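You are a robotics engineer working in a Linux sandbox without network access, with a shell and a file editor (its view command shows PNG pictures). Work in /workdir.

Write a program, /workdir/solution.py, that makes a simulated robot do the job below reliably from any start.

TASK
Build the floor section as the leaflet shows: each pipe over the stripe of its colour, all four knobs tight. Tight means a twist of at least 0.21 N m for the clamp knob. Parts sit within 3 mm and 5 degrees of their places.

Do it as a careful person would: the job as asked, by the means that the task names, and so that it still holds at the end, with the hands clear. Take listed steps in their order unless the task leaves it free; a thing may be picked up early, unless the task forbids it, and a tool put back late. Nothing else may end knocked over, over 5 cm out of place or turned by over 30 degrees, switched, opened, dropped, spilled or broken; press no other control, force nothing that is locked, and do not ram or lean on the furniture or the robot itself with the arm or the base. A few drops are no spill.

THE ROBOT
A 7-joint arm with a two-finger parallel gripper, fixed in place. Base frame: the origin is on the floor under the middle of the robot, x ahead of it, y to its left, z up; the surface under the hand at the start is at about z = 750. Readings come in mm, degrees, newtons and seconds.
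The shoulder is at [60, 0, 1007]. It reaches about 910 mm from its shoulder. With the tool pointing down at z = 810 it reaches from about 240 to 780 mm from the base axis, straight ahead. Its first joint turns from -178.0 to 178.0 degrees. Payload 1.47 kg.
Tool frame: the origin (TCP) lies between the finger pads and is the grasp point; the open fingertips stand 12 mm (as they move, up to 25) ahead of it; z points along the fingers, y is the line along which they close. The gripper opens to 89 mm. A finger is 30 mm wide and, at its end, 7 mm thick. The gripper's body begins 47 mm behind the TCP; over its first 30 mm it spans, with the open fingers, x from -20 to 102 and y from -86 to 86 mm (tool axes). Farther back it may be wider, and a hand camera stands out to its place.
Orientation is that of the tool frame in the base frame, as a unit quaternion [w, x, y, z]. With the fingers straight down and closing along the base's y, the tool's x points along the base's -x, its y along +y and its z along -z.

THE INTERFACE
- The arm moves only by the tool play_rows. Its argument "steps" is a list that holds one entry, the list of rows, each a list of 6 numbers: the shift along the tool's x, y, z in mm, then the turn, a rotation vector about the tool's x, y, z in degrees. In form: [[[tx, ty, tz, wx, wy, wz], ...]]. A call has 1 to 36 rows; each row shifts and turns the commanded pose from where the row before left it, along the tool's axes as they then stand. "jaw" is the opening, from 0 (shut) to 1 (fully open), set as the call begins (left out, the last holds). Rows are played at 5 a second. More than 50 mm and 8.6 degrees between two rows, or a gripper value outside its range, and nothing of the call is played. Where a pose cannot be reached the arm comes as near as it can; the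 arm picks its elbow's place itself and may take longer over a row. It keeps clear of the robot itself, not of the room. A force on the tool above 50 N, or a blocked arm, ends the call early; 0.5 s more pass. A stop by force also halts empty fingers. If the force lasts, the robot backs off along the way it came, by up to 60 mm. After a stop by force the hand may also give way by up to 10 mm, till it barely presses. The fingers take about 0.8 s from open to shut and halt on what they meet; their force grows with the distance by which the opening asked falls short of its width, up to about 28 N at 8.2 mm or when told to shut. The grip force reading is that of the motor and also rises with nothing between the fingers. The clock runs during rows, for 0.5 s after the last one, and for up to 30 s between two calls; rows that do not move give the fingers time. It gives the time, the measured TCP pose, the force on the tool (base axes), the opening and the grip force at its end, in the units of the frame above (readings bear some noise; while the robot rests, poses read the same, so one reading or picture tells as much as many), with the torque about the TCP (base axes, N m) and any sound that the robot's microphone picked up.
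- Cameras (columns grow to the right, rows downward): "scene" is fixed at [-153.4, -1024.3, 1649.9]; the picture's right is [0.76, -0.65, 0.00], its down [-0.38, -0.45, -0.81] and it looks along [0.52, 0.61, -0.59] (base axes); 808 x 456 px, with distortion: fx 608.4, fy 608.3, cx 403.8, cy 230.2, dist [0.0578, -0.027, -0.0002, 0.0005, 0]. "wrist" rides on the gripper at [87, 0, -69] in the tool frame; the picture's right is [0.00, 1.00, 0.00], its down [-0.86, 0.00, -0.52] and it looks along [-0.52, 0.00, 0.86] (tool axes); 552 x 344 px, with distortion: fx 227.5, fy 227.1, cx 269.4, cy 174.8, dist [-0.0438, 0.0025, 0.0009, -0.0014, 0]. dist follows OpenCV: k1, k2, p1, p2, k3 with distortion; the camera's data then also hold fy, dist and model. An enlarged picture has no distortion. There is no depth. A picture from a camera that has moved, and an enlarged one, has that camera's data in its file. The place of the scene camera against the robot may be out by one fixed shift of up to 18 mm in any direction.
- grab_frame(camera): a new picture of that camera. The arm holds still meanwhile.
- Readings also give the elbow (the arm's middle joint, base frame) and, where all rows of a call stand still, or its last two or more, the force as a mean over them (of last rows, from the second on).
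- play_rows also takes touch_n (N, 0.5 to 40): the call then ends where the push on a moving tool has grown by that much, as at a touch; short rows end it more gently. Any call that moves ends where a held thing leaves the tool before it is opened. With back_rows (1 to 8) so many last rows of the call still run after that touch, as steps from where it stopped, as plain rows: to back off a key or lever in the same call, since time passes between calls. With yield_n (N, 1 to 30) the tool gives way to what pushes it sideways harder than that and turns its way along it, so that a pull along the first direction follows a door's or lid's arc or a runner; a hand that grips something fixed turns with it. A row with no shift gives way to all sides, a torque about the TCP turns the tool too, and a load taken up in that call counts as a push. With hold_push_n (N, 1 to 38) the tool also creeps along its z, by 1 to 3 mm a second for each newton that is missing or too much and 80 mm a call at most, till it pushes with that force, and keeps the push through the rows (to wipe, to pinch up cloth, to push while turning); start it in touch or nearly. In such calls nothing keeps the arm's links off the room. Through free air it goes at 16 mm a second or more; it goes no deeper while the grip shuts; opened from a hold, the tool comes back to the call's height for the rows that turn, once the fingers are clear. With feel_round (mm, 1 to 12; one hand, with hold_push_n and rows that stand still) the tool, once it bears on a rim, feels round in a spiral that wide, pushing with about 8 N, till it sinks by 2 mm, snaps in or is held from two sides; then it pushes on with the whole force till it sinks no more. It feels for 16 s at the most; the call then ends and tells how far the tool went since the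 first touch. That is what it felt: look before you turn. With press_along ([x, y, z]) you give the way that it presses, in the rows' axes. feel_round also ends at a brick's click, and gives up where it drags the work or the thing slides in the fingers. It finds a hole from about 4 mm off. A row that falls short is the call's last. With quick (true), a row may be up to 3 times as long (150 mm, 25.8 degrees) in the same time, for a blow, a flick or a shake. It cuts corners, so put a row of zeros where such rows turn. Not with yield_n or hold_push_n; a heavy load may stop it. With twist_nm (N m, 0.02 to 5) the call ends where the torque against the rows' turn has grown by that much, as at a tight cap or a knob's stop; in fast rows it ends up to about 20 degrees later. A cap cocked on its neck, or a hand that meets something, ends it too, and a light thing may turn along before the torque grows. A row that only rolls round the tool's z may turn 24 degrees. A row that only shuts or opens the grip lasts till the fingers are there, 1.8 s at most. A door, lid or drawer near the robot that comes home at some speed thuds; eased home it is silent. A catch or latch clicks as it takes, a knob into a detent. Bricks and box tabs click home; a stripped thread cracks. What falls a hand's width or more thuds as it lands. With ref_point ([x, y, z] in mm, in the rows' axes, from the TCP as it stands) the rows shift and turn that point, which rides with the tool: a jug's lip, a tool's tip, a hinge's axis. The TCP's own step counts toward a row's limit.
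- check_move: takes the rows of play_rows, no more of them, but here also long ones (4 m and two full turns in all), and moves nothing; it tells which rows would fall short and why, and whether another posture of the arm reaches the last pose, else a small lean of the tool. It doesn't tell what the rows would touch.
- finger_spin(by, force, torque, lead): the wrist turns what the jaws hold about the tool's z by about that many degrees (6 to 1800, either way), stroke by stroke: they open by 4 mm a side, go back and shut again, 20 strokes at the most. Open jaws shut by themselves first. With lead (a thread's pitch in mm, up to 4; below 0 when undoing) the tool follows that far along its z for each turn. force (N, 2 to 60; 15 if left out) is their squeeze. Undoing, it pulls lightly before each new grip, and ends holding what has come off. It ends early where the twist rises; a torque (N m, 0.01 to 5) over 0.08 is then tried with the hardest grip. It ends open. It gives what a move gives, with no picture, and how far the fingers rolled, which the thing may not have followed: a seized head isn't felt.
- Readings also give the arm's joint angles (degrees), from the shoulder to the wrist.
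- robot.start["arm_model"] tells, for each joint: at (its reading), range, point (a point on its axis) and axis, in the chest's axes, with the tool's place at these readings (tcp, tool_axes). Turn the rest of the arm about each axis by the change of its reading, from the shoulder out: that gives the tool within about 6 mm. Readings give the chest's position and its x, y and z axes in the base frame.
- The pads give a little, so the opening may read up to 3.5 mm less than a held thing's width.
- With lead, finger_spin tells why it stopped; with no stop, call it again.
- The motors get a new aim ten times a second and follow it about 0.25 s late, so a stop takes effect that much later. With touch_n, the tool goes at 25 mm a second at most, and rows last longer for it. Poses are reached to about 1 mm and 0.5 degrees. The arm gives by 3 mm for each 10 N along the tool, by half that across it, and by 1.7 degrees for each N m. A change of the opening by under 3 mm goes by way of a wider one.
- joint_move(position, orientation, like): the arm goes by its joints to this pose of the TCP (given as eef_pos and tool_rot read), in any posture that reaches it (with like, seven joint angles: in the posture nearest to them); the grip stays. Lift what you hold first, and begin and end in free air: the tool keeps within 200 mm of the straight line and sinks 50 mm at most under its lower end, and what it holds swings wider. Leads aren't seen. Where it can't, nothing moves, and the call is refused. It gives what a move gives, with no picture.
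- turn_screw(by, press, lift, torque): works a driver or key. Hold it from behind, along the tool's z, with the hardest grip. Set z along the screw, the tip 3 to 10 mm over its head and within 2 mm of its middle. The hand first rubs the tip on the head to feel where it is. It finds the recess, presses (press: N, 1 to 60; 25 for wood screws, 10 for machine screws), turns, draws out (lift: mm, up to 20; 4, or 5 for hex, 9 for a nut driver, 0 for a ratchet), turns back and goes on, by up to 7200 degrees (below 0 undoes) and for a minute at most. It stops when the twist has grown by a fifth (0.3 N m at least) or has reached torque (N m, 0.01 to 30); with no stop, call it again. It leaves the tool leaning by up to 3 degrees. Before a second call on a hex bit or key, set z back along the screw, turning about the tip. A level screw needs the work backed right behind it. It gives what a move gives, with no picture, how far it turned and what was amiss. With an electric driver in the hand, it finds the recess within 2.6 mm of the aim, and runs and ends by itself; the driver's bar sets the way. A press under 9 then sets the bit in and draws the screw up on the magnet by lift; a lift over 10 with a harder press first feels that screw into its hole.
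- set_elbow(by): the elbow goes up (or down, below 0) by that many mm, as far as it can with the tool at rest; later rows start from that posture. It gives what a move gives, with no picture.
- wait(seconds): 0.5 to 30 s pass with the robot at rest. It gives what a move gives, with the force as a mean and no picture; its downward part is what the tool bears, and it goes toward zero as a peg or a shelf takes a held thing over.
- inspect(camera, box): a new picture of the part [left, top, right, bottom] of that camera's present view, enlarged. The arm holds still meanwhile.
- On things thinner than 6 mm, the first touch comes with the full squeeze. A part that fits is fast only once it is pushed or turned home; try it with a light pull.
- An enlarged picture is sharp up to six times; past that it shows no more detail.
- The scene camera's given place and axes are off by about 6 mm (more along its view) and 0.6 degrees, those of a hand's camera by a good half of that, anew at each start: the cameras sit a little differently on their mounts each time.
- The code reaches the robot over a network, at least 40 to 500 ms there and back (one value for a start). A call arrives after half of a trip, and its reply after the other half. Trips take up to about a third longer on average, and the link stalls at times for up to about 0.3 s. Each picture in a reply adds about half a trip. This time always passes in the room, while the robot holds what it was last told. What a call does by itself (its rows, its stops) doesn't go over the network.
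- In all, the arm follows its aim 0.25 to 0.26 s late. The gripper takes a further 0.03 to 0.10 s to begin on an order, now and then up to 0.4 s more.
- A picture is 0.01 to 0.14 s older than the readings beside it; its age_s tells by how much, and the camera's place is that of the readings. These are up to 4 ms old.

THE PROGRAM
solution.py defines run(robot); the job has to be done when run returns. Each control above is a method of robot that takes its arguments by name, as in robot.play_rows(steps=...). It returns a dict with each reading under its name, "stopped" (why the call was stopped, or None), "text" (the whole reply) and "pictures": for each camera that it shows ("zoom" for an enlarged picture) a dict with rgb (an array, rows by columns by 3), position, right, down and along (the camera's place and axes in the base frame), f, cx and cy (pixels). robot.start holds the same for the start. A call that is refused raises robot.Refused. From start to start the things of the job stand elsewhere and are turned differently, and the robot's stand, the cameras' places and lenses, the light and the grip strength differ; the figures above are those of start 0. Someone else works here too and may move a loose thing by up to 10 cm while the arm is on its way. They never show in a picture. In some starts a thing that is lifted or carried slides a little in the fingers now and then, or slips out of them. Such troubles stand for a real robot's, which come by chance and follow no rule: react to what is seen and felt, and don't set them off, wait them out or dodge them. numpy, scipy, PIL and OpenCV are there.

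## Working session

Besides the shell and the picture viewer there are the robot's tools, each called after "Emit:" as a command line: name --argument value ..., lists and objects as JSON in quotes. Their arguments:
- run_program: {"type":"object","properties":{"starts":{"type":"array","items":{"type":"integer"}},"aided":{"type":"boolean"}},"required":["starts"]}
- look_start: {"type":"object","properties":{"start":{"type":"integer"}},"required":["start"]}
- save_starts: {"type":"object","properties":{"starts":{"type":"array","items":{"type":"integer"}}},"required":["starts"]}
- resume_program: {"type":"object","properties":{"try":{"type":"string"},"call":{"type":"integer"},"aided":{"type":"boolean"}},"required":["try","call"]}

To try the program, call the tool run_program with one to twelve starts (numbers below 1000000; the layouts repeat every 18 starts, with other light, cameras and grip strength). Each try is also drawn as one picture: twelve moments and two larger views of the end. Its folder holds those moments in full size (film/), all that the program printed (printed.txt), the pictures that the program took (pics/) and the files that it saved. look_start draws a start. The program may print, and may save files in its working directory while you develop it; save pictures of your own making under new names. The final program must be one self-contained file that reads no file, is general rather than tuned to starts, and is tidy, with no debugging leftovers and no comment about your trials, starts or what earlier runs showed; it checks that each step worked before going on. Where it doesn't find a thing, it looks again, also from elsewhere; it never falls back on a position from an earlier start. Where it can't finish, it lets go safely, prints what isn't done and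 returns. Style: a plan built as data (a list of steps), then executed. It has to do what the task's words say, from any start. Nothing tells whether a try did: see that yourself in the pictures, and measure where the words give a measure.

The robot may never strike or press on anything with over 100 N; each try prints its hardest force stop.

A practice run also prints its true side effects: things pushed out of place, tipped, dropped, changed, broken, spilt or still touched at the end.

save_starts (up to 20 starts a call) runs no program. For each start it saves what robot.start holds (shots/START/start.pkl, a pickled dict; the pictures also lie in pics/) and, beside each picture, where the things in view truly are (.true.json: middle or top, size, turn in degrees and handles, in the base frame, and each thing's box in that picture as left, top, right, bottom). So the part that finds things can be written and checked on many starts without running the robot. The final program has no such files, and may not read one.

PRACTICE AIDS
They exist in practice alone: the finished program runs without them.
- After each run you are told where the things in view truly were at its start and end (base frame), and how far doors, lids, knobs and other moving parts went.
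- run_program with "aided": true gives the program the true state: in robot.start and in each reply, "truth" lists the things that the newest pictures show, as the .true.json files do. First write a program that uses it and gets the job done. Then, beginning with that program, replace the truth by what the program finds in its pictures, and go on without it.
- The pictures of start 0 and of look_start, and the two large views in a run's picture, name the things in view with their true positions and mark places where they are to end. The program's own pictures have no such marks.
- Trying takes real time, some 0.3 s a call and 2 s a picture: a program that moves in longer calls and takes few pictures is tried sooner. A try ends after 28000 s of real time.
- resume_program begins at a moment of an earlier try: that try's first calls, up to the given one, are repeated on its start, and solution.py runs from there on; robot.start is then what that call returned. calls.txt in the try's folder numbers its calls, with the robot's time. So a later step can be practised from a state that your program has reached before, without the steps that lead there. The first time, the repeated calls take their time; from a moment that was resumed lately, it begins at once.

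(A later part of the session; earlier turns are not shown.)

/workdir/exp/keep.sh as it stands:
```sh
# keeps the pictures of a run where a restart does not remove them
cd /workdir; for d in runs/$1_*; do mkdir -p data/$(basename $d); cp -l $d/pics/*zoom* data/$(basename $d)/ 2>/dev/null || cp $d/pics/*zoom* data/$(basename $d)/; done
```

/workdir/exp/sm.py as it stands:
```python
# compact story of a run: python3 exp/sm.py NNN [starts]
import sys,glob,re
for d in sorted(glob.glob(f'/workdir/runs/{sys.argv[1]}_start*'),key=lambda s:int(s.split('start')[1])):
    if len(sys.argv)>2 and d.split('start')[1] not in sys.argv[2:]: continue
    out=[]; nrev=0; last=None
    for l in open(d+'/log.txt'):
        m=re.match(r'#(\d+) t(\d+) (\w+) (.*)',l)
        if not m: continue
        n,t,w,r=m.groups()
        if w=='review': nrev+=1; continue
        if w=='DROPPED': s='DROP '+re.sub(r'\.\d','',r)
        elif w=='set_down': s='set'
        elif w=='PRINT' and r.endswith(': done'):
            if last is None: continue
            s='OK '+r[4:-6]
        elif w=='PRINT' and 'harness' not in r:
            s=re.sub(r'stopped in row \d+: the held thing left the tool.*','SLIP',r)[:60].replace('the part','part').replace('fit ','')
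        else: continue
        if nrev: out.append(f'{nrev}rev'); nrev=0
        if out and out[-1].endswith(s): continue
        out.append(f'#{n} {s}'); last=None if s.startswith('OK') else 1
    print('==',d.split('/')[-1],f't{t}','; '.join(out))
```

Emit:
run_program --starts '[104,91,92,93,94,96,98,100,102,103,105,107]'

```text
start 104: the program ran to its end; ended at 1505 s after 630 calls; force stops 0; side effects: none; picture: runs/031_start104/film.png
truly, at the start (base frame, mm): floor section base middle [477.0, -50.0, 808.0], turned -91.0 degrees; fluted dowel middle [332.0, 157.0, 770.0], turned -22.0 degrees; fluted dowel middle [293.0, 417.0, 770.0], turned 21.0 degrees; fluted dowel middle [295.0, 148.0, 770.0], turned 174.0 degrees; fluted dowel middle [307.0, 373.0, 770.0], turned -44.0 degrees; fluted dowel middle [427.0, 132.0, 770.0], turned -49.0 degrees; fluted dowel middle [196.0, 208.0, 770.0], turned 27.0 degrees; notched joist middle [465.0, 187.0, 781.0], turned -89.0 degrees; pipe guard middle [278.0, -446.0, 759.0], turned -145.0 degrees; notched joist middle [533.0, 253.0, 781.0], turned -93.0 degrees; pipe guard middle [493.0, -435.0, 759.0], turned 72.0 degrees; notched joist middle [551.0, 375.0, 781.0], turned -91.0 degrees; pipe guard middle [554.0, -530.0, 759.0], turned 1.0 degrees; red pipe middle [240.0, -50.0, 766.0], turned -91.0 degrees; blue pipe middle [286.0, -50.0, 766.0], turned -91.0 degrees; floor batten middle [381.0, -261.0, 759.0], turned -3.0 degrees
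truly, at the end (base frame, mm): floor section base middle [477.0, -51.0, 808.0], turned -91.0 degrees; notched joist middle [479.0, 74.0, 807.0], turned -91.0 degrees; pipe guard middle [476.0, -51.0, 832.0], turned -91.0 degrees; notched joist middle [477.0, -50.0, 807.0], turned -91.0 degrees; pipe guard middle [479.0, 74.0, 832.0], turned 89.0 degrees; notched joist middle [475.0, -176.0, 807.0], turned -91.0 degrees; pipe guard middle [475.0, -176.0, 832.0], turned 89.0 degrees; red pipe middle [459.0, -50.0, 830.0], turned -91.0 degrees; blue pipe middle [495.0, -51.0, 830.0], turned -91.0 degrees; floor batten middle [545.0, -52.0, 848.0], turned -91.0 degrees; floor batten middle [409.0, -50.0, 848.0], turned -90.0 degrees; clamp knob middle [410.0, 10.0, 867.0], turned -122.0 degrees; clamp knob middle [546.0, 8.0, 867.0], turned 59.0 degrees; clamp knob middle [544.0, -112.0, 867.0], turned -156.0 degrees; clamp knob middle [408.0, -110.0, 867.0], turned -160.0 degrees; leaflet middle [692.0, -59.0, 883.0], turned -90.0 degrees
#630 t1505 The floor section is built.
calls 630 pics 140 clock 1505.0 cpu 100

start 91: the program ran to its end; ended at 1618 s after 630 calls; force stops 0; side effects: none; picture: runs/031_start91/film.png
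truly, at the start (base frame, mm): floor section base middle [499.0, -110.0, 808.0], turned 90.0 degrees; fluted dowel middle [217.0, 127.0, 770.0], turned -100.0 degrees; fluted dowel middle [294.0, 356.0, 770.0], turned -5.0 degrees; fluted dowel middle [376.0, -116.0, 770.0], turned -79.0 degrees; fluted dowel middle [336.0, -18.0, 770.0], turned 15.0 degrees; fluted dowel middle [301.0, 428.0, 770.0], turned -19.0 degrees; fluted dowel middle [229.0, 275.0, 770.0], turned 160.0 degrees; notched joist middle [409.0, 128.0, 781.0], turned -85.0 degrees; pipe guard middle [664.0, -425.0, 759.0], turned -81.0 degrees; notched joist middle [471.0, 223.0, 781.0], turned -89.0 degrees; pipe guard middle [413.0, -502.0, 759.0], turned 62.0 degrees; notched joist middle [539.0, 390.0, 781.0], turned -42.0 degrees; pipe guard middle [279.0, -508.0, 759.0], turned 137.0 degrees; red pipe middle [250.0, -95.0, 766.0], turned -90.0 degrees; blue pipe middle [296.0, -95.0, 766.0], turned -90.0 degrees; floor batten middle [415.0, -303.0, 759.0], turned 0.0 degrees
truly, at the end (base frame, mm): floor section base middle [499.0, -110.0, 808.0], turned 90.0 degrees; notched joist middle [499.0, -235.0, 807.0], turned -90.0 degrees; pipe guard middle [499.0, -235.0, 832.0], turned -90.0 degrees; notched joist middle [499.0, -110.0, 807.0], turned -90.0 degrees; pipe guard middle [499.0, -110.0, 832.0], turned 90.0 degrees; notched joist middle [499.0, 15.0, 807.0], turned -90.0 degrees; pipe guard middle [499.0, 15.0, 832.0], turned -89.0 degrees; red pipe middle [516.0, -110.0, 830.0], turned -90.0 degrees; blue pipe middle [481.0, -110.0, 830.0], turned -90.0 degrees; floor batten middle [567.0, -110.0, 848.0], turned 90.0 degrees; floor batten middle [432.0, -110.0, 848.0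], turned -90.0 degrees; clamp knob middle [567.0, -170.0, 867.0], turned 26.0 degrees; clamp knob middle [567.0, -50.0, 867.0], turned 143.0 degrees; clamp knob middle [431.0, -170.0, 867.0], turned 63.0 degrees; clamp knob middle [431.0, -50.0, 867.0], turned -4.0 degrees; leaflet middle [707.0, -85.0, 883.0], turned -90.0 degrees
#462 t896 fit knob 2: the fingers closed to 0 mm, not to 33
#630 t1618 The floor section is built.
calls 630 pics 143 clock 1617.7 cpu 102

start 92: the program ran to its end; ended at 1774 s after 686 calls; force stops 0; side effects: none; picture: runs/031_start92/film.png
truly, at the start (base frame, mm): floor section base middle [444.0, 74.0, 808.0], turned -83.0 degrees; fluted dowel middle [217.0, 221.0, 770.0], turned -33.0 degrees; fluted dowel middle [361.0, 332.0, 770.0], turned -45.0 degrees; fluted dowel middle [342.0, 377.0, 770.0], turned 73.0 degrees; fluted dowel middle [248.0, 247.0, 770.0], turned 27.0 degrees; fluted dowel middle [501.0, 539.0, 770.0], turned -37.0 degrees; fluted dowel middle [348.0, 437.0, 770.0], turned 111.0 degrees; notched joist middle [460.0, 278.0, 781.0], turned -89.0 degrees; pipe guard middle [312.0, -421.0, 759.0], turned 144.0 degrees; notched joist middle [554.0, 348.0, 781.0], turned -90.0 degrees; pipe guard middle [464.0, -402.0, 759.0], turned 13.0 degrees; notched joist middle [479.0, 422.0, 781.0], turned -97.0 degrees; pipe guard middle [733.0, -341.0, 759.0], turned 58.0 degrees; red pipe middle [250.0, 55.0, 766.0], turned -90.0 degrees; blue pipe middle [296.0, 55.0, 766.0], turned -90.0 degrees; floor batten middle [396.0, -149.0, 759.0], turned 0.0 degrees
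truly, at the end (base frame, mm): floor section base middle [444.0, 74.0, 808.0], turned -83.0 degrees; notched joist middle [427.0, 198.0, 807.0], turned -83.0 degrees; pipe guard middle [460.0, -50.0, 832.0], turned -83.0 degrees; notched joist middle [444.0, 75.0, 807.0], turned -83.0 degrees; pipe guard middle [427.0, 198.0, 832.0], turned 97.0 degrees; notched joist middle [460.0, -50.0, 807.0], turned -82.0 degrees; pipe guard middle [444.0, 75.0, 832.0], turned 97.0 degrees; red pipe middle [426.0, 73.0, 830.0], turned -83.0 degrees; blue pipe middle [462.0, 78.0, 830.0], turned 97.0 degrees; floor batten middle [377.0, 65.0, 848.0], turned 98.0 degrees; floor batten middle [511.0, 83.0, 848.0], turned 97.0 degrees; clamp knob middle [504.0, 142.0, 867.0], turned 144.0 degrees; clamp knob middle [519.0, 23.0, 867.0], turned -101.0 degrees; clamp knob middle [369.0, 125.0, 867.0], turned 48.0 degrees; clamp knob middle [384.0, 6.0, 867.0], turned -103.0 degrees; leaflet middle [687.0, 60.0, 883.0], turned -89.0 degrees
#318 t547 fit guard 1: stopped in row 20: the held thing left the tool; the commanded pose is now the measured one
#686 t1774 The floor section is built.
calls 686 pics 156 clock 1774.1 cpu 90

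start 93: the program ran to its end; ended at 1844 s after 628 calls; force stops 0; side effects: none; picture: runs/031_start93/film.png
truly, at the start (base frame, mm): floor section base middle [438.0, 15.0, 808.0], turned -92.0 degrees; fluted dowel middle [330.0, 264.0, 770.0], turned -110.0 degrees; fluted dowel middle [583.0, 216.0, 770.0], turned -6.0 degrees; fluted dowel middle [480.0, 467.0, 770.0], turned -130.0 degrees; fluted dowel middle [327.0, 198.0, 770.0], turned -124.0 degrees; fluted dowel middle [195.0, 81.0, 770.0], turned -130.0 degrees; fluted dowel middle [297.0, 331.0, 770.0], turned -53.0 degrees; notched joist middle [453.0, 229.0, 781.0], turned -82.0 degrees; pipe guard middle [319.0, -439.0, 759.0], turned -103.0 degrees; notched joist middle [609.0, 484.0, 781.0], turned -74.0 degrees; pipe guard middle [438.0, -398.0, 759.0], turned -91.0 degrees; notched joist middle [501.0, 387.0, 781.0], turned -82.0 degrees; pipe guard middle [613.0, -382.0, 759.0], turned 22.0 degrees; red pipe middle [244.0, 9.0, 766.0], turned -93.0 degrees; blue pipe middle [290.0, 6.0, 766.0], turned -93.0 degrees; floor batten middle [370.0, -202.0, 759.0], turned 0.0 degrees
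truly, at the end (base frame, mm): floor section base middle [437.0, 16.0, 808.0], turned -92.0 degrees; notched joist middle [441.0, 140.0, 807.0], turned -92.0 degrees; pipe guard middle [434.0, -109.0, 832.0], turned -92.0 degrees; notched joist middle [433.0, -109.0, 807.0], turned 88.0 degrees; pipe guard middle [442.0, 141.0, 832.0], turned -92.0 degrees; notched joist middle [438.0, 16.0, 807.0], turned -92.0 degrees; pipe guard middle [437.0, 17.0, 832.0], turned 88.0 degrees; red pipe middle [420.0, 17.0, 830.0], turned -92.0 degrees; blue pipe middle [456.0, 17.0, 830.0], turned -92.0 degrees; floor batten middle [370.0, 18.0, 848.0], turned 88.0 degrees; floor batten middle [505.0, 14.0, 848.0], turned 89.0 degrees; clamp knob middle [371.0, 78.0, 867.0], turned 41.0 degrees; clamp knob middle [503.0, -46.0, 867.0], turned 10.0 degrees; clamp knob middle [507.0, 74.0, 867.0], turned 35.0 degrees; clamp knob middle [367.0, -42.0, 867.0], turned -172.0 degrees; pipe rest middle [267.0, 7.0, 757.0], turned -93.0 degrees
#264 t528 fit joist 3: the part is not where it was seen before
#628 t1844 The floor section is built.
calls 628 pics 147 clock 1844.3 cpu 114

start 94: the program ran to its end; ended at 1704 s after 640 calls; force stops 0; side effects: none; picture: runs/031_start94/film.png
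truly, at the start (base frame, mm): floor section base middle [427.0, 64.0, 808.0], turned -90.0 degrees; fluted dowel middle [218.0, 304.0, 770.0], turned -35.0 degrees; fluted dowel middle [237.0, 521.0, 770.0], turned -123.0 degrees; fluted dowel middle [213.0, 352.0, 770.0], turned -49.0 degrees; fluted dowel middle [285.0, 483.0, 770.0], turned -7.0 degrees; fluted dowel middle [222.0, 558.0, 770.0], turned -79.0 degrees; fluted dowel middle [556.0, 185.0, 770.0], turned 16.0 degrees; notched joist middle [465.0, 287.0, 781.0], turned -89.0 degrees; pipe guard middle [290.0, -358.0, 759.0], turned -163.0 degrees; notched joist middle [486.0, 349.0, 781.0], turned -86.0 degrees; pipe guard middle [383.0, -415.0, 759.0], turned 170.0 degrees; notched joist middle [510.0, 488.0, 781.0], turned 76.0 degrees; pipe guard middle [637.0, -359.0, 759.0], turned 57.0 degrees; red pipe middle [205.0, -45.0, 758.0], turned -92.0 degrees; blue pipe middle [296.0, 55.0, 766.0], turned -90.0 degrees; floor batten middle [413.0, -165.0, 759.0], turned 1.0 degrees
truly, at the end (base frame, mm): floor section base middle [426.0, 64.0, 808.0], turned -89.0 degrees; notched joist middle [424.0, 189.0, 807.0], turned -89.0 degrees; pipe guard middle [425.0, 188.0, 832.0], turned -89.0 degrees; notched joist middle [427.0, 64.0, 807.0], turned -89.0 degrees; pipe guard middle [428.0, -61.0, 832.0], turned -89.0 degrees; notched joist middle [429.0, -61.0, 807.0], turned 91.0 degrees; pipe guard middle [427.0, 63.0, 832.0], turned 91.0 degrees; red pipe middle [409.0, 63.0, 830.0], turned 91.0 degrees; blue pipe middle [444.0, 64.0, 830.0], turned -89.0 degrees; floor batten middle [359.0, 63.0, 848.0], turned 91.0 degrees; floor batten middle [493.0, 65.0, 848.0], turned 91.0 degrees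; clamp knob middle [359.0, 3.0, 867.0], turned 69.0 degrees; clamp knob middle [493.0, 125.0, 867.0], turned -22.0 degrees; clamp knob middle [495.0, 5.0, 867.0], turned -102.0 degrees; clamp knob middle [357.0, 123.0, 867.0], turned -81.0 degrees; pipe rest middle [273.0, 55.0, 757.0], turned -90.0 degrees
#640 t1704 The floor section is built.
calls 640 pics 135 clock 1704.0 cpu 88

start 96: the program ran to its end; ended at 1610 s after 654 calls; force stops 0; side effects: none; picture: runs/031_start96/film.png
truly, at the start (base frame, mm): floor section base middle [473.0, 42.0, 808.0], turned -89.0 degrees; fluted dowel middle [246.0, 440.0, 770.0], turned 158.0 degrees; fluted dowel middle [514.0, 434.0, 770.0], turned -128.0 degrees; fluted dowel middle [352.0, 439.0, 770.0], turned 118.0 degrees; fluted dowel middle [319.0, 194.0, 770.0], turned 60.0 degrees; fluted dowel middle [216.0, 103.0, 770.0], turned 118.0 degrees; fluted dowel middle [308.0, 306.0, 770.0], turned 123.0 degrees; notched joist middle [465.0, 237.0, 781.0], turned -89.0 degrees; pipe guard middle [269.0, -398.0, 759.0], turned -72.0 degrees; notched joist middle [463.0, 318.0, 781.0], turned -80.0 degrees; pipe guard middle [400.0, -445.0, 759.0], turned -170.0 degrees; notched joist middle [318.0, 511.0, 781.0], turned -85.0 degrees; pipe guard middle [618.0, -430.0, 759.0], turned 119.0 degrees; red pipe middle [268.0, -6.0, 766.0], turned -92.0 degrees; blue pipe middle [314.0, -7.0, 766.0], turned -92.0 degrees; floor batten middle [393.0, -217.0, 759.0], turned 0.0 degrees
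truly, at the end (base frame, mm): floor section base middle [473.0, 42.0, 808.0], turned -89.0 degrees; notched joist middle [472.0, 167.0, 807.0], turned -89.0 degrees; pipe guard middle [472.0, 167.0, 832.0], turned -89.0 degrees; notched joist middle [473.0, 42.0, 807.0], turned -89.0 degrees; pipe guard middle [473.0, 43.0, 832.0], turned -89.0 degrees; notched joist middle [475.0, -83.0, 807.0], turned -89.0 degrees; pipe guard middle [474.0, -84.0, 832.0], turned 91.0 degrees; red pipe middle [456.0, 43.0, 830.0], turned -89.0 degrees; blue pipe middle [491.0, 41.0, 830.0], turned 91.0 degrees; floor batten middle [541.0, 43.0, 848.0], turned 91.0 degrees; floor batten middle [405.0, 42.0, 848.0], turned 91.0 degrees; clamp knob middle [540.0, 103.0, 867.0], turned -138.0 degrees; clamp knob middle [404.0, 101.0, 867.0], turned 97.0 degrees; clamp knob middle [542.0, -17.0, 867.0], turned 18.0 degrees; clamp knob middle [406.0, -19.0, 867.0], turned 11.0 degrees; leaflet middle [689.0, 30.0, 883.0], turned -88.0 degrees
#355 t549 fit guard 2: the fingers closed to 0 mm, not to 44
#654 t1610 The floor section is built.
calls 654 pics 143 clock 1610.2 cpu 91

start 98: the program ran to its end; ended at 1772 s after 707 calls; force stops 0; side effects: none; picture: runs/031_start98/film.png
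truly, at the start (base frame, mm): floor section base middle [531.0, -93.0, 808.0], turned -85.0 degrees; fluted dowel middle [274.0, 279.0, 770.0], turned -121.0 degrees; fluted dowel middle [307.0, 107.0, 770.0], turned -11.0 degrees; fluted dowel middle [602.0, 147.0, 770.0], turned 17.0 degrees; fluted dowel middle [426.0, 292.0, 770.0], turned -66.0 degrees; fluted dowel middle [438.0, 428.0, 770.0], turned -160.0 degrees; fluted dowel middle [559.0, 413.0, 770.0], turned 151.0 degrees; notched joist middle [461.0, 132.0, 781.0], turned -95.0 degrees; pipe guard middle [424.0, -608.0, 759.0], turned 41.0 degrees; notched joist middle [548.0, 205.0, 781.0], turned -97.0 degrees; pipe guard middle [537.0, -530.0, 759.0], turned -161.0 degrees; notched joist middle [651.0, 338.0, 781.0], turned 77.0 degrees; pipe guard middle [685.0, -395.0, 759.0], turned 60.0 degrees; red pipe middle [296.0, -78.0, 766.0], turned -99.0 degrees; blue pipe middle [342.0, -85.0, 766.0], turned -99.0 degrees; floor batten middle [439.0, -314.0, 759.0], turned -1.0 degrees
truly, at the end (base frame, mm): floor section base middle [531.0, -92.0, 808.0], turned -85.0 degrees; notched joist middle [521.0, 33.0, 807.0], turned -85.0 degrees; pipe guard middle [542.0, -216.0, 832.0], turned 95.0 degrees; notched joist middle [531.0, -92.0, 807.0], turned -85.0 degrees; pipe guard middle [531.0, -92.0, 832.0], turned -85.0 degrees; notched joist middle [541.0, -217.0, 807.0], turned 95.0 degrees; pipe guard middle [521.0, 33.0, 832.0], turned 95.0 degrees; red pipe middle [513.0, -93.0, 830.0], turned -85.0 degrees; blue pipe middle [549.0, -90.0, 830.0], turned -85.0 degrees; floor batten middle [598.0, -87.0, 848.0], turned -86.0 degrees; floor batten middle [463.0, -97.0, 848.0], turned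 -85.0 degrees; clamp knob middle [468.0, -157.0, 867.0], turned 79.0 degrees; clamp knob middle [603.0, -146.0, 867.0], turned 90.0 degrees; clamp knob middle [593.0, -26.0, 867.0], turned 106.0 degrees; clamp knob middle [458.0, -38.0, 867.0], turned -14.0 degrees; leaflet middle [757.0, -90.0, 883.0], turned -91.0 degrees
#190 t340 fit dowel 6: stopped in row 15: the held thing left the tool; the commanded pose is now the measured one
#367 t642 fit blue pipe 1: the part sits 2.5 mm from its place
#438 t758 fit guard 3: the fingers closed to 0 mm, not to 44
#707 t1772 The floor section is built.
calls 707 pics 167 clock 1772.2 cpu 136

start 100: the program ran to its end; ended at 1569 s after 627 calls; force stops 0; side effects: none; picture: runs/031_start100/film.png
truly, at the start (base frame, mm): floor section base middle [556.0, 131.0, 808.0], turned -90.0 degrees; fluted dowel middle [380.0, 585.0, 770.0], turned 49.0 degrees; fluted dowel middle [307.0, 350.0, 770.0], turned -115.0 degrees; fluted dowel middle [320.0, 386.0, 770.0], turned -16.0 degrees; fluted dowel middle [433.0, 616.0, 770.0], turned 174.0 degrees; fluted dowel middle [460.0, 391.0, 770.0], turned -25.0 degrees; fluted dowel middle [362.0, 305.0, 770.0], turned 147.0 degrees; notched joist middle [571.0, 333.0, 781.0], turned -99.0 degrees; pipe guard middle [420.0, -329.0, 759.0], turned -75.0 degrees; notched joist middle [666.0, 431.0, 781.0], turned 90.0 degrees; pipe guard middle [521.0, -342.0, 759.0], turned -157.0 degrees; notched joist middle [656.0, 514.0, 781.0], turned -79.0 degrees; pipe guard middle [747.0, -265.0, 759.0], turned -111.0 degrees; red pipe middle [334.0, 123.0, 766.0], turned -95.0 degrees; blue pipe middle [380.0, 119.0, 766.0], turned -95.0 degrees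; floor batten middle [499.0, -104.0, 759.0], turned -1.0 degrees
truly, at the end (base frame, mm): floor section base middle [555.0, 130.0, 808.0], turned -90.0 degrees; notched joist middle [556.0, 256.0, 807.0], turned -90.0 degrees; pipe guard middle [556.0, 6.0, 832.0], turned -90.0 degrees; notched joist middle [555.0, 131.0, 807.0], turned 90.0 degrees; pipe guard middle [555.0, 131.0, 832.0], turned -91.0 degrees; notched joist middle [554.0, 5.0, 807.0], turned 90.0 degrees; pipe guard middle [557.0, 255.0, 832.0], turned -90.0 degrees; red pipe middle [537.0, 131.0, 830.0], turned -90.0 degrees; blue pipe middle [573.0, 130.0, 830.0], turned -91.0 degrees; floor batten middle [623.0, 131.0, 848.0], turned 90.0 degrees; floor batten middle [487.0, 131.0, 848.0], turned 90.0 degrees; clamp knob middle [623.0, 190.0, 867.0], turned 159.0 degrees; clamp knob middle [623.0, 70.0, 867.0], turned -166.0 degrees; clamp knob middle [487.0, 191.0, 867.0], turned -118.0 degrees; clamp knob middle [487.0, 71.0, 867.0], turned -95.0 degrees; leaflet middle [795.0, 101.0, 883.0], turned -87.0 degrees
#627 t1568 The floor section is built.
calls 627 pics 137 clock 1568.5 cpu 80

start 102: the program ran to its end; ended at 1598 s after 634 calls; force stops 0; side effects: none; picture: runs/031_start102/film.png
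truly, at the start (base frame, mm): floor section base middle [496.0, 69.0, 808.0], turned -97.0 degrees; fluted dowel middle [470.0, 477.0, 770.0], turned 142.0 degrees; fluted dowel middle [275.0, 312.0, 770.0], turned -142.0 degrees; fluted dowel middle [311.0, 242.0, 770.0], turned -108.0 degrees; fluted dowel middle [262.0, 247.0, 770.0], turned -107.0 degrees; fluted dowel middle [251.0, 67.0, 770.0], turned 128.0 degrees; fluted dowel middle [272.0, 562.0, 770.0], turned 9.0 degrees; notched joist middle [509.0, 288.0, 781.0], turned -90.0 degrees; pipe guard middle [398.0, -429.0, 759.0], turned -36.0 degrees; notched joist middle [560.0, 362.0, 781.0], turned -82.0 degrees; pipe guard middle [544.0, -359.0, 759.0], turned -177.0 degrees; notched joist middle [592.0, 436.0, 781.0], turned -87.0 degrees; pipe guard middle [691.0, -354.0, 759.0], turned 27.0 degrees; red pipe middle [300.0, 55.0, 766.0], turned -90.0 degrees; blue pipe middle [346.0, 55.0, 766.0], turned -90.0 degrees; floor batten middle [447.0, -161.0, 759.0], turned -2.0 degrees
truly, at the end (base frame, mm): floor section base middle [496.0, 69.0, 808.0], turned -96.0 degrees; notched joist middle [510.0, 193.0, 807.0], turned -97.0 degrees; pipe guard middle [482.0, -56.0, 832.0], turned 84.0 degrees; notched joist middle [495.0, 69.0, 807.0], turned -97.0 degrees; pipe guard middle [510.0, 193.0, 832.0], turned -97.0 degrees; notched joist middle [481.0, -55.0, 807.0], turned -96.0 degrees; pipe guard middle [495.0, 69.0, 832.0], turned 84.0 degrees; red pipe middle [478.0, 71.0, 830.0], turned -97.0 degrees; blue pipe middle [514.0, 66.0, 830.0], turned -97.0 degrees; floor batten middle [563.0, 62.0, 848.0], turned 84.0 degrees; floor batten middle [428.0, 77.0, 848.0], turned 84.0 degrees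; clamp knob middle [570.0, 121.0, 867.0], turned 125.0 degrees; clamp knob middle [556.0, 2.0, 867.0], turned -55.0 degrees; clamp knob middle [421.0, 17.0, 867.0], turned -161.0 degrees; clamp knob middle [435.0, 136.0, 867.0], turned -68.0 degrees; leaflet middle [746.0, 51.0, 883.0], turned -95.0 degrees
#634 t1598 The floor section is built.
calls 634 pics 137 clock 1598.1 cpu 87

start 103: the program ran to its end; ended at 1533 s after 616 calls; force stops 0; side effects: none; picture: runs/031_start103/film.png
truly, at the start (base frame, mm): floor section base middle [517.0, 32.0, 808.0], turned -87.0 degrees; fluted dowel middle [256.0, 426.0, 770.0], turned 38.0 degrees; fluted dowel middle [391.0, 203.0, 770.0], turned 96.0 degrees; fluted dowel middle [428.0, 507.0, 770.0], turned 120.0 degrees; fluted dowel middle [684.0, 273.0, 770.0], turned 36.0 degrees; fluted dowel middle [470.0, 375.0, 770.0], turned -16.0 degrees; fluted dowel middle [277.0, 372.0, 770.0], turned 78.0 degrees; notched joist middle [515.0, 237.0, 781.0], turned -89.0 degrees; pipe guard middle [656.0, -468.0, 759.0], turned 91.0 degrees; notched joist middle [515.0, 315.0, 781.0], turned -91.0 degrees; pipe guard middle [391.0, -384.0, 759.0], turned -89.0 degrees; notched joist middle [686.0, 433.0, 781.0], turned -24.0 degrees; pipe guard middle [577.0, -393.0, 759.0], turned 100.0 degrees; red pipe middle [290.0, 31.0, 766.0], turned -91.0 degrees; blue pipe middle [336.0, 30.0, 766.0], turned -91.0 degrees; floor batten middle [466.0, -213.0, 759.0], turned -2.0 degrees
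truly, at the end (base frame, mm): floor section base middle [517.0, 32.0, 808.0], turned -88.0 degrees; notched joist middle [512.0, 156.0, 807.0], turned -88.0 degrees; pipe guard middle [522.0, -94.0, 832.0], turned 92.0 degrees; notched joist middle [517.0, 32.0, 807.0], turned -88.0 degrees; pipe guard middle [516.0, 32.0, 832.0], turned -87.0 degrees; notched joist middle [523.0, -93.0, 807.0], turned -88.0 degrees; pipe guard middle [510.0, 156.0, 832.0], turned 93.0 degrees; red pipe middle [499.0, 31.0, 830.0], turned -88.0 degrees; blue pipe middle [535.0, 32.0, 830.0], turned -88.0 degrees; floor batten middle [585.0, 35.0, 848.0], turned 92.0 degrees; floor batten middle [449.0, 29.0, 848.0], turned 93.0 degrees; clamp knob middle [451.0, -31.0, 867.0], turned -49.0 degrees; clamp knob middle [587.0, -25.0, 867.0], turned 16.0 degrees; clamp knob middle [582.0, 94.0, 867.0], turned -130.0 degrees; clamp knob middle [446.0, 89.0, 867.0], turned 33.0 degrees; leaflet middle [745.0, 23.0, 883.0], turned -94.0 degrees
#616 t1533 The floor section is built.
calls 616 pics 135 clock 1532.7 cpu 81

start 105: the program ran to its end; ended at 1611 s after 624 calls; force stops 0; side effects: none; picture: runs/031_start105/film.png
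truly, at the start (base frame, mm): floor section base middle [445.0, 57.0, 808.0], turned -87.0 degrees; fluted dowel middle [637.0, 434.0, 770.0], turned -23.0 degrees; fluted dowel middle [381.0, 243.0, 770.0], turned 139.0 degrees; fluted dowel middle [256.0, 490.0, 770.0], turned 101.0 degrees; fluted dowel middle [218.0, 291.0, 770.0], turned -33.0 degrees; fluted dowel middle [382.0, 518.0, 770.0], turned -162.0 degrees; fluted dowel middle [300.0, 547.0, 770.0], turned -87.0 degrees; notched joist middle [458.0, 296.0, 781.0], turned -87.0 degrees; pipe guard middle [242.0, -290.0, 759.0], turned 8.0 degrees; notched joist middle [531.0, 379.0, 781.0], turned -86.0 degrees; pipe guard middle [309.0, -411.0, 759.0], turned -45.0 degrees; notched joist middle [465.0, 443.0, 781.0], turned -89.0 degrees; pipe guard middle [596.0, -341.0, 759.0], turned -168.0 degrees; red pipe middle [246.0, 78.0, 766.0], turned -85.0 degrees; blue pipe middle [292.0, 82.0, 766.0], turned -85.0 degrees; floor batten middle [370.0, -152.0, 759.0], turned -1.0 degrees
truly, at the end (base frame, mm): floor section base middle [445.0, 57.0, 808.0], turned -87.0 degrees; notched joist middle [439.0, 182.0, 807.0], turned -88.0 degrees; pipe guard middle [439.0, 183.0, 832.0], turned 93.0 degrees; notched joist middle [445.0, 57.0, 807.0], turned -87.0 degrees; pipe guard middle [451.0, -67.0, 832.0], turned 93.0 degrees; notched joist middle [451.0, -68.0, 807.0], turned -87.0 degrees; pipe guard middle [445.0, 57.0, 832.0], turned -87.0 degrees; red pipe middle [427.0, 55.0, 830.0], turned -87.0 degrees; blue pipe middle [462.0, 59.0, 830.0], turned 93.0 degrees; floor batten middle [377.0, 55.0, 848.0], turned 93.0 degrees; floor batten middle [512.0, 60.0, 848.0], turned -88.0 degrees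; clamp knob middle [510.0, 120.0, 867.0], turned 152.0 degrees; clamp knob middle [515.0, 0.0, 867.0], turned 168.0 degrees; clamp knob middle [374.0, 114.0, 867.0], turned -147.0 degrees; clamp knob middle [380.0, -6.0, 867.0], turned -49.0 degrees; leaflet middle [680.0, 82.0, 883.0], turned -90.0 degrees
#382 t628 fit batten 1: stopped in row 2: the held thing left the tool; the commanded pose is now the measured one
#624 t1611 The floor section is built.
calls 624 pics 140 clock 1611.3 cpu 83

start 107: the program ran to its end; ended at 1620 s after 641 calls; force stops 0; side effects: none; picture: runs/031_start107/film.png
truly, at the start (base frame, mm): floor section base middle [537.0, 48.0, 808.0], turned -93.0 degrees; fluted dowel middle [268.0, 279.0, 770.0], turned -70.0 degrees; fluted dowel middle [390.0, 514.0, 770.0], turned 83.0 degrees; fluted dowel middle [304.0, 239.0, 770.0], turned -89.0 degrees; fluted dowel middle [473.0, 410.0, 770.0], turned -121.0 degrees; fluted dowel middle [443.0, 502.0, 770.0], turned -154.0 degrees; fluted dowel middle [349.0, 504.0, 770.0], turned -49.0 degrees; notched joist middle [514.0, 258.0, 781.0], turned -87.0 degrees; pipe guard middle [327.0, -281.0, 759.0], turned 16.0 degrees; notched joist middle [546.0, 353.0, 781.0], turned -93.0 degrees; pipe guard middle [507.0, -428.0, 759.0], turned 88.0 degrees; notched joist middle [561.0, 503.0, 781.0], turned -16.0 degrees; pipe guard middle [562.0, -359.0, 759.0], turned -89.0 degrees; red pipe middle [337.0, 46.0, 766.0], turned -82.0 degrees; blue pipe middle [383.0, 52.0, 766.0], turned -82.0 degrees; floor batten middle [434.0, -171.0, 759.0], turned 0.0 degrees
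truly, at the end (base frame, mm): floor section base middle [537.0, 48.0, 808.0], turned -93.0 degrees; notched joist middle [543.0, 173.0, 807.0], turned -93.0 degrees; pipe guard middle [544.0, 173.0, 832.0], turned 87.0 degrees; notched joist middle [537.0, 48.0, 807.0], turned -93.0 degrees; pipe guard middle [532.0, -77.0, 832.0], turned 87.0 degrees; notched joist middle [531.0, -77.0, 807.0], turned 87.0 degrees; pipe guard middle [538.0, 47.0, 832.0], turned -93.0 degrees; red pipe middle [519.0, 49.0, 830.0], turned -92.0 degrees; blue pipe middle [555.0, 47.0, 830.0], turned -92.0 degrees; floor batten middle [605.0, 46.0, 848.0], turned 87.0 degrees; floor batten middle [470.0, 52.0, 848.0], turned 87.0 degrees; clamp knob middle [608.0, 105.0, 867.0], turned -143.0 degrees; clamp knob middle [602.0, -15.0, 867.0], turned 68.0 degrees; clamp knob middle [467.0, -9.0, 867.0], turned 98.0 degrees; clamp knob middle [472.0, 111.0, 867.0], turned 17.0 degrees; leaflet middle [753.0, 72.0, 883.0], turned -89.0 degrees
#541 t1276 fit knob 4: the fingers closed to 0 mm, not to 33
#641 t1620 The floor section is built.
calls 641 pics 145 clock 1619.6 cpu 89
```

```bash
cd /workdir && sh exp/keep.sh 031; python3 exp/sm.py 031 | cut -c1-260 | head -120
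```

```text
== 031_start91 t1618 2rev; #462 knob 2: the fingers closed to 0 mm, not to 33; #488 OK knob 2; #523 set; #557 OK knob 4; 1rev; #630 The floor section is built.
== 031_start92 t1774 #318 guard 1: SLIP; 2rev; #361 OK guard 1; 2rev; #579 set; #616 OK knob 4; 1rev; #686 The floor section is built.
== 031_start93 t1844 2rev; #264 joist 3: part is not where it was seen before; #284 OK joist 3; 2rev; #628 The floor section is built.
== 031_start94 t1704 2rev; #640 The floor section is built.
== 031_start96 t1610 1rev; #355 guard 2: the fingers closed to 0 mm, not to 44; #378 OK guard 2; 1rev; #549 set; #584 OK knob 4; 1rev; #654 The floor section is built.
== 031_start98 t1772 1rev; #190 dowel 6: SLIP; 2rev; #221 set; 1rev; #263 OK dowel 6; #367 blue pipe 1: part sits 2.5 mm from its place; #377 OK blue pipe 1; 1rev; #438 guard 3: the fingers closed to 0 mm, not to 44; #460 OK guard 3; 2rev; #707 The floor secti
== 031_start100 t1568 2rev; #627 The floor section is built.
== 031_start102 t1598 1rev; #525 set; #559 OK knob 4; 1rev; #634 The floor section is built.
== 031_start103 t1533 2rev; #616 The floor section is built.
== 031_start104 t1505 3rev; #630 The floor section is built.
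== 031_start105 t1611 1rev; #382 batten 1: SLIP; 1rev; #415 OK batten 1; 1rev; #624 The floor section is built.
== 031_start107 t1620 2rev; #541 knob 4: the fingers closed to 0 mm, not to 33; #570 OK knob 4; 1rev; #641 The floor section is built.
```

```bash
cd /workdir && cat src/60_build.py
```

```text
# ----------------------------------------------------------------------------- building

ATTEMPTS = 24      # for each step
PITCH = 1.25       # of the studs' thread
TIGHT = 0.32       # N m, with a margin over what the task asks
PECKS = [(0, 0), (1.1, 0), (-1.1, 0), (0, 1.1), (0, -1.1), (2.2, 0), (-2.2, 0)]  # along and across the pads
SLIDES = [(0, 0), (3, 0), (6, 0), (0, 4), (0, -4), (3, 4), (3, -4), (0, 9), (0, -9), (0, 16), (0, -16)]  # of a part in the fingers: down, round


def squared(pose, kind):
    """The pose of a part in the tool after the pads have centred it and turned it parallel to themselves."""
    rotation = pose[:3, :3]
    if not (kind.round and abs(rotation[1, 2]) < 0.3):
        across = rotation[:, np.abs(rotation[1]).argmax()]
        rotation = turn(np.degrees(np.cross(across * np.sign(across[1]), [0, 1, 0]))) @ rotation
    return frame(pose[:3, 3] * [1, 0, 1], rotation)


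class Builder:
    """Carries out a plan. Each action of a step is a method, which raises Trouble where it goes wrong."""

    def __init__(self, robot):
        self.rig = Rig(robot)
        self.arm, self.scene, self.planner = self.rig.arm, self.rig.scene, self.rig.planner
        self.surveyor = Surveyor(self.rig)
        self.failures = (Trouble, robot.Refused, ValueError, ArithmeticError, LookupError, cv2.error)
        self.passed = set()  # the steps done that seat no part
        self.origin = None   # the pose that the held part was taken from

    def undone(self, plan):
        return [step for step in plan if step not in self.scene.built and step not in self.passed]

    def execute(self, plan):
        """Works at the first step that is not done, for as long as there is one and it has attempts left."""
        attempts = collections.Counter()
        while self.undone(plan) and attempts[step := self.undone(plan)[0]] < ATTEMPTS:
            attempts[step] += 1
            try:
                getattr(self, step.action)(step)
            except self.failures as trouble:
                print(f"{step.action} {step.name}: {trouble}")
                self.recover(step)
            if step not in self.undone(plan):
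                print(f"{step.action} {step.name}: done")

    def survey(self, step):
        self.surveyor.begin()
        self.passed.add(step)

    # ---- choosing a part

    def fit(self, step):
        """Seats a part for the step, or else makes one move that must come before that."""
        scene, kind = self.scene, step.kind
        if not scene.of_kind(kind):
            self.surveyor.hunt(kind)
        parts = sorted(scene.of_kind(kind), key=lambda part: apart(part.pose, scene.base))
        if not parts:
            raise Trouble("no such part is to be seen")
        for part in parts:
            if scene.in_place(step, part.pose, PLAY):
                scene.loose.remove(part)
                return self.check_seat(step)
            if scene.in_notches(step, part.pose):
                return self.push_home(step, part)
        if self.make_room(step):
            return None
        near = Box(scene.base, (-170, -115, -30), (170, 115, 200))
        parts = [part for part in parts if near.distance(part.pose[:3, 3]) < 0] or parts
        seats, moves = [scene.base @ step.seat @ turn_by for turn_by in kind.turns()], []
        for part in parts:
            self.planner.begin_search()
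            moves += filter(None, [self.planner.best_move(part, seats, kind.drop, kind is KNOB)])
            if moves and moves[-1].cost < 4:
                break
        if moves:
            return self.seat(step, min(moves, key=lambda move: move.cost))
        move = self.planner.freeing(parts)
        return self.move_aside(move) if move else self.drag(parts[0])

    def make_room(self, step):
        """Moves aside a part that would be hemmed in once this step is done. True if there was one."""
        scene, planner = self.scene, self.planner
        coming = step.kind.box(scene.base @ step.seat)
        planner.begin_search()
        for part in scene.loose:
            if (part.kind is not step.kind and coming.distance(part.box().corners).min() < 200
                    and not planner.can_grip(part, scene.section() + [coming], 6) and planner.can_grip(part, scene.section(), 6)):
                move = planner.way_round(part)
                if move:
                    self.move_aside(move)
                    return True
        return False

    def doubt(self, part, reason):
        """Gives up what is known of the part, looks for it anew and ends the attempt."""
        self.scene.loose.remove(part)
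        self.scene.refuted.append(part)
        self.surveyor.search(part.pose[:3, 3])
        raise Trouble(reason)

    def move_aside(self, move):
        self.check_bare(move.part, move.target)
        self.take(move)
        self.set_down(move.target)

    def drag(self, part):
        """Draws a part that is hemmed in over its support, with the shut fingers pressing lightly on its top."""
        rig, arm = self.rig, self.arm
        pose, shift = self.planner.dragging(part) or self.doubt(part, "the hand can't get at the part")
        rig.travel(pose, 0)
        if not 2 < rig.lower(shifted(pose, -10 * UP), 35, 3) < 20:
            self.doubt(part, "the part's top is not felt where it is seen")
        pressed = frame([*arm.aim[:2, 3], arm.pose[2, 3] - 2.5], arm.aim[:3, :3])
        arm.play([pressed] * 3)
        arm.play(between(pressed, shifted(pressed, shift), 5), touch_n=14)
        self.scene.loose.remove(part)
        self.surveyor.search(part.pose[:3, 3] + shift / 2)

    def check_bare(self, part, spot):
        half = np.divide(part.kind.size, 2) + 10
        patch = apply(spot, shell(-half, half, 4)) * [1, 1, 0] + UP * self.scene.floor
        view = self.rig.look(patch, 1.3 * viewing_distance(part.kind))
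        if view:
            boxes, colours = self.scene.boxes(), view.colour(patch) - view.brightness() - self.scene.table_colour
            seen, shaded = np.isfinite(colours[:, 0]) & ~hidden(view.eye, patch, boxes), clearance(patch, boxes, 40) < 40
            if seen.any() and np.mean((table_like(colours) | shaded)[seen]) > 0.97:
                return
        self.scene.taken.append(part.kind.box(spot))
        raise Trouble("the spot chosen for a new grip is not bare")

    # ---- taking and letting go

    def aim_at(self, move):
        """The tool's pose for the grip, after a fresh look at the part; None if it isn't seen there."""
        part, pose = move.part, move.grip.on(move.part.pose)
        view = self.rig.look(part.box(8).corners, viewing_distance(part.kind), yaw_of(pose))
        if view is None:
            return pose
        fit = Finder([view], self.scene, part).refit(part)
        if fit.count < 12:
            return pose
        if fit.support < 0.5:
            return None
        if part.kind.round and abs(part.pose[2, 2]) > 0.9:
            fit.pose[:3, :3] = part.pose[:3, :3]
        part.pose = fit.pose
        return move.grip.on(part.pose)

    def take(self, move):
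        rig, arm, scene = self.rig, self.arm, self.scene
        part, grip, kind = move.part, move.grip, move.part.kind
        pose = self.aim_at(move)
        if pose is None:
            self.doubt(part, "the part is not where it was seen before")
        scene.missed.append(pose)  # till it has worked
        rig.travel(pose, grip.opening)
        short = rig.lower(pose, max(kind.depth + 20, scene.floor + 95 - pose[2, 3]))
        if short > 3:
            self.doubt(part, f"the hand touched something {short:.0f} mm above the grip")
        arm.grip(0)
        if abs(arm.opening - grip.width) > 3.5:
            closed_at = arm.opening
            arm.grip(grip.opening)
            self.doubt(part, f"the fingers closed to {closed_at:.0f} mm, not to {grip.width:.0f}")
        scene.missed.pop()
        scene.loose.remove(part)
        self.origin = part.pose
        rig.hold(Part(kind, squared(inverse(arm.pose) @ part.pose, kind)))
        rig.rise()

    def check_hold(self, beside=np.zeros((0, 3))):
        """Sees how the part sits in the fingers now. Gives the view, which also shows the points `beside`."""
        rig, held, kind = self.rig, self.rig.held, self.rig.held.kind
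        points = apply(self.arm.pose, np.clip(held.box(8).corners, [-45, -60, -60], [105, 60, 60]))
        view = rig.shoot(np.vstack([points, beside]), bare=False)
        fingers = [Box(view.tool, np.subtract(low, 1), np.add(high, 1)) for low, high in finger_blocks(self.arm.opening)]
        pose, axes = view.tool @ held.pose, view.tool[:3, :3]
        pads = apply(view.tool, [0, 0, tip_length(self.arm.opening) - kind.depth / 2])
        look = kind.look if len(kind.look.edges(view, pose)[0]) else kind.all_round
        fits = [settle([view], look.anywhere(), shifted(nudged(pose, np.eye(6)[4] * angle, axes, pads), -UP * sag),
                       [0.1, 0.2, 3, 0, 2, 0], 1.5, axes, fingers, pads) for sag, angle in SLIDES]
        fit = max(fits, key=lambda fit: fit.support + 0.12 * (fit is fits[0]))
        if fit.support < 0.45:
            raise Trouble("the part is not to be made out in the fingers")
        rig.hold(Part(kind, inverse(view.tool) @ fit.pose))
        return view

    def let_go(self):
        self.arm.grip(min(self.arm.opening + 1 + RELEASE, FULL_OPENING))
        self.rig.hold(None)
        self.rig.rise()

    def set_down(self, spot):
        """Puts the held part down at the spot. Unless it stands upright there, it is looked at anew."""
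        rig, held = self.rig, self.rig.held
        goal = spot @ inverse(held.pose)
        rig.travel(goal)
        short = rig.lower(shifted(goal, -3 * UP), 40, 2)
        placed = frame([*(self.arm.pose @ held.pose)[:2, 3], spot[2, 3]], spot[:3, :3])
        self.scene.loose.append(Part(held.kind, placed, spot[2, 2] > 0.995 and short < 8))
        self.let_go()
        self.surveyor.confirm()

    def recover(self, step=None):
        """Gets the hand free and clear after a failed attempt, and looks for a part that it has lost."""
        rig, arm, lately = self.rig, self.arm, self.arm.lately
        for remedy in (self.put_back, self.put_down_here):
            try:
                if rig.held:
                    arm.play([arm.aim] * 3)
                if rig.held and arm.opening < 3:
                    self.find_lost(step, lately @ rig.held.pose)
                elif rig.held:
                    remedy()
                return rig.rise()
            except self.failures as trouble:
                print(f"while getting clear: {trouble}")
                lately = arm.lately
        return None

    def put_back(self):
        self.scene.missed.append(self.origin @ inverse(self.rig.held.pose))
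        self.set_down(self.origin)

    def put_down_here(self):
        held = self.rig.held
        below = self.arm.aim[2, 3] - apply(self.arm.aim, np.vstack([self.planner.load, HAND_CORNERS]))[:, 2].min()
        self.rig.press(self.scene.floor + below, 2)
        self.scene.loose.append(Part(held.kind, self.arm.pose @ held.pose, False))
        self.let_go()
        self.surveyor.confirm()

    def find_lost(self, step, pose):
        """Looks for the part that left the fingers at about that pose: in its seat, under the pose, where it was taken."""
        kind = self.rig.held.kind
        self.rig.hold(None)
        lost = self.scene.missing(kind)
        if step and step.kind is kind and kind is not KNOB and apart(pose, self.scene.base @ step.seat) < 15:
            return self.check_seat(step)
        for place in (pose[:3, 3] * [1, 1, 0], self.origin[:3, 3]):
            if self.scene.missing(kind) >= lost:
                self.surveyor.search(place)
        return None

    # ---- seating

    def seat(self, step, move):
        variant = inverse(self.scene.base) @ move.target
        self.take(move)
        short = self.insert(step, variant)
        if step.kind is not KNOB:
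            self.let_go()
            if short > 3 and step.kind in (DOWEL, JOIST, BATTEN):
                self.press_home(step)
            self.check_seat(step)
        elif self.screw_down():
            self.scene.built[step] = Part(KNOB, step.seat)
        else:
            self.surveyor.search((self.scene.base @ step.seat)[:3, 3], 220)
            raise Trouble("the knob does not take on its thread")

    def insert(self, step, variant):
        """Brings the held part over its seat and down into it. Tells how far short of the bottom it stays."""
        rig, arm, scene, kind = self.rig, self.arm, self.scene, step.kind
        for _ in range(3):
            rig.travel(scene.base @ variant @ inverse(rig.held.pose))
            if not self.surveyor.track_base():
                continue
            seat, target = scene.base @ step.seat, scene.base @ variant
            view = self.check_hold()
            if kind is DOWEL:
                hover = shifted(target @ inverse(rig.held.pose), UP * (kind.entry + 20))
                rig.free_move(between(arm.aim, hover, 25) + [hover] * 2)
                view = self.check_hold(apply(seat, ring(12, 0)))
                hole = locate([view], HOLE, seat, [3, 3, 0, 0, 0, 0], [0.5] * 6, screens=[kind.box(view.tool @ rig.held.pose)])
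                if hole.support > 0.6 and hole.count > 12:
                    target = shifted(target, hole.pose[:3, 3] - seat[:3, 3])
            if self.peck(target @ inverse(rig.held.pose), kind):
                if kind in (*PIPES, GUARD):
                    self.centre(target)
                return (arm.pose @ rig.held.pose - target)[2, 3]
        self.put_back()
        self.surveyor.search((scene.base @ step.seat)[:3, 3], 260)
        raise Trouble("it does not go in")

    def peck(self, goal, kind):
        """Presses the held part down at the goal and, where it is blocked, a little to each side. True once it is in."""
        rig, arm = self.rig, self.arm
        hover, axes = shifted(goal, UP * (kind.entry + 4)), turn([0, 0, yaw_of(goal)])
        end = goal[2, 3] + (3 if kind is KNOB else -2)
        if kind is GUARD:  # it is let go just above its seat, where the fingertips can't drag the pipes
            end = goal[2, 3] + self.scene.base[2, 3] + 64 - apply(goal, hand_points(arm.opening)[0])[:, 2].min()
        if rig.lower(hover, 12) > 2:
            return False
        for offset in PECKS:
            spot = shifted(hover, axes @ [*offset, 0])
            if any(offset):
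                rig.free_move(between(arm.aim, frame([*arm.aim[:2, 3], hover[2, 3]], arm.aim[:3, :3]), 5))
            arm.home_in(spot)
            rig.press(end, 7)
            if kind is not KNOB and end + 3.5 < arm.pose[2, 3] < goal[2, 3] + kind.entry - 1:
                rig.press(end, 9)
            gap = arm.pose[2, 3] - max(end, goal[2, 3])
            if gap < 10 and self.catch_thread() if kind is KNOB else gap <= max(kind.drop + 4, 6):
                return True
        return False

    def catch_thread(self):
        """Gives the held knob a first turn under a light push. True if it then withstands a light pull."""
        arm = self.arm
        resting = frame([*arm.aim[:2, 3], arm.pose[2, 3]], arm.aim[:3, :3])
        rolled = [shifted(resting @ turned([0, 0, angle]), -2 * UP) for angle in (0, 0, 20, 40, 60, 60)]
        arm.play(rolled + [shifted(rolled[-1], 5 * UP)] * 4)
        caught = arm.force[2] < -2.2
        arm.play([shifted(rolled[-1], UP * (1 if caught else 7))])
        return caught

    def centre(self, target):
        """Eases off, and slides the held pipe or guard along its seat by what the hand has strayed."""
        arm, along = self.arm, target[:3, 0]
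        for rise in (max(arm.pose[2, 3] - arm.aim[2, 3], 0) + 0.5, 0, 0):
            miss = (target - arm.pose @ self.rig.held.pose)[:3, 3] @ along
            if abs(miss) < 0.6:
                return
            arm.play([shifted(arm.aim, UP * rise), shifted(arm.aim, UP * rise + along * np.clip(miss, -3, 3))])

    def press_home(self, step):
        """Presses on the part with the shut fingers, since it was let go above its seat."""
        seat, boxes = self.scene.base @ step.seat, self.scene.boxes()
        top = seat @ frame([0, 0, step.kind.size[2] / 2 + tip_length(0)])
        pose = min((top @ frame(rotation=pointing(yaw)) for yaw in range(0, 360, 90)), key=lambda pose: self.planner.strain(pose, 0, boxes))
        self.rig.travel(pose, 0)
        proud = self.rig.lower(shifted(pose, -4 * UP), 30, 10) - 4
        if proud > 2.5:
            self.scene.loose.append(Part(step.kind, shifted(seat, UP * max(proud, 3.5))))
            raise Trouble(f"the part stands {proud:.0f} mm proud")

    def push_home(self, step, part):
        """Pushes a pipe along its notches into its place, with the shut fingers against the end that sticks out."""
        rig, scene = self.rig, self.scene
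        shift = apply(inverse(scene.base @ step.seat), part.pose[:3, 3])[0]
        side = math.copysign(1, shift)
        tips = step.seat[:3, 3] + [side * (step.kind.size[0] / 2 + 15), 0, -6]
        ends, run_up = [frame(tips + UP * tip_length(0), pointing(yaw)) for yaw in (0, 180)], frame([shift + side * 8, 0, 0])
        costs = [self.planner.strain(scene.base @ run_up @ end, 0, scene.boxes()) for end in ends]
        if math.isinf(min(costs)):
            self.doubt(part, "the hand can't get at the pipe's end")
        end = ends[np.argmin(costs)]
        rig.travel(scene.base @ run_up @ end, 0)
        if not self.surveyor.track_base() or rig.lower(scene.base @ run_up @ end, 60) > 3:
            raise Trouble("the way to the pipe's end is not clear")
        self.arm.home_in(scene.base @ run_up @ end)
        self.arm.play(between(self.arm.aim, self.arm.aim @ inverse(self.arm.pose) @ scene.base @ end, 1.5), touch_n=8)
        rig.free_move([shifted(self.arm.aim, scene.base[:3, 0] * side * 5)])
        scene.loose.remove(part)
        self.check_seat(step)

    def check_seat(self, step):
        """Looks at the part in the step's seat. If it is out of place it counts as loose again."""
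        scene, kind = self.scene, step.kind
        part = Part(kind, scene.base @ step.seat)
        scene.loose.append(part)
        for heading in yaw_of(self.arm.aim) + np.array([0, 90, -90]):
            view = self.rig.look(part.box(8).corners, viewing_distance(kind), heading)
            self.surveyor.track_base()
            fit = scene.seat_fit(step, [view] if view else [], part)
            if fit.support >= 0.6:
                break
        if fit.support < 0.6:
            self.doubt(part, "the part is not to be seen in its place")
        part.pose = fit.pose
        if not scene.in_place(step, fit.pose, PLAY * (2 if kind in (DOWEL, JOIST, BATTEN, KNOB) else 1)):
            raise Trouble(f"the part sits {apart(fit.pose, scene.base @ step.seat):.1f} mm from its place")
        scene.loose.remove(part)
        scene.built[step] = Part(kind, step.seat if kind.round else inverse(scene.base) @ fit.pose)

    # ---- the knobs and the last look

    def screw_down(self):
        """Spins the knob under the hand till it is tight. True if the twist rose to the torque."""
        opening = KNOB.size[0] + 14
        self.rig.hold(None)
        for _ in range(6):
            self.arm.spin(opening, by=1440, lead=PITCH, torque=TIGHT)
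            tight = "torque asked for" in self.arm.text
            if tight:
                break
        self.arm.grip(opening)
        self.arm.move(shifted(self.arm.aim, 25 * UP), 8)
        self.arm.wind(0)
        self.rig.rise()
        return tight

    def tighten(self, step):
        """Tries a knob again, now that the whole section has settled under all four."""
        rig, scene = self.rig, self.scene
        fitted = next(other for other in scene.built if other.name == step.name)
        knob = scene.built.pop(fitted)
        try:
            part = Part(KNOB, scene.base @ knob.pose)
            self.planner.begin_search()
            move = self.planner.best_move(part, [part.pose], straight=True)
            pose = move and self.aim_at(move)
        finally:
            scene.built[fitted] = knob
        if pose is None:  # its stud still tells where it is
            if not self.surveyor.track_base() or move is None:
                raise Trouble("the knob is not to be seen or reached")
            pose = move.grip.on(scene.base @ knob.pose)
        rig.travel(pose, move.grip.opening)
        if rig.lower(pose, 20) > 3:
            scene.missed.append(pose)
            raise Trouble("the hand touched something above the knob")
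        self.arm.home_in(pose)
        if not self.screw_down():
            raise Trouble("the twist does not rise")
        self.passed.add(step)

    def inspect(self, step):
        """Looks the whole section over. What is out of its seat becomes a step to do again."""
        seated = len(self.scene.built)
        self.surveyor.search(self.scene.base[:3, 3] + 60 * UP)
        if len(self.scene.built) == seated:
            self.passed.add(step)


def run(robot):
    builder, plan = Builder(robot), leaflet_plan()
    try:
        builder.execute(plan)
        builder.recover()
        builder.arm.move(shifted(builder.arm.aim, 40 * UP))
    except builder.failures as trouble:
        print(trouble)
    undone = ", ".join(f"{step.action} {step.name}" for step in builder.undone(plan))
    print(f"Not done: {undone}" if undone else "The floor section is built.")
```

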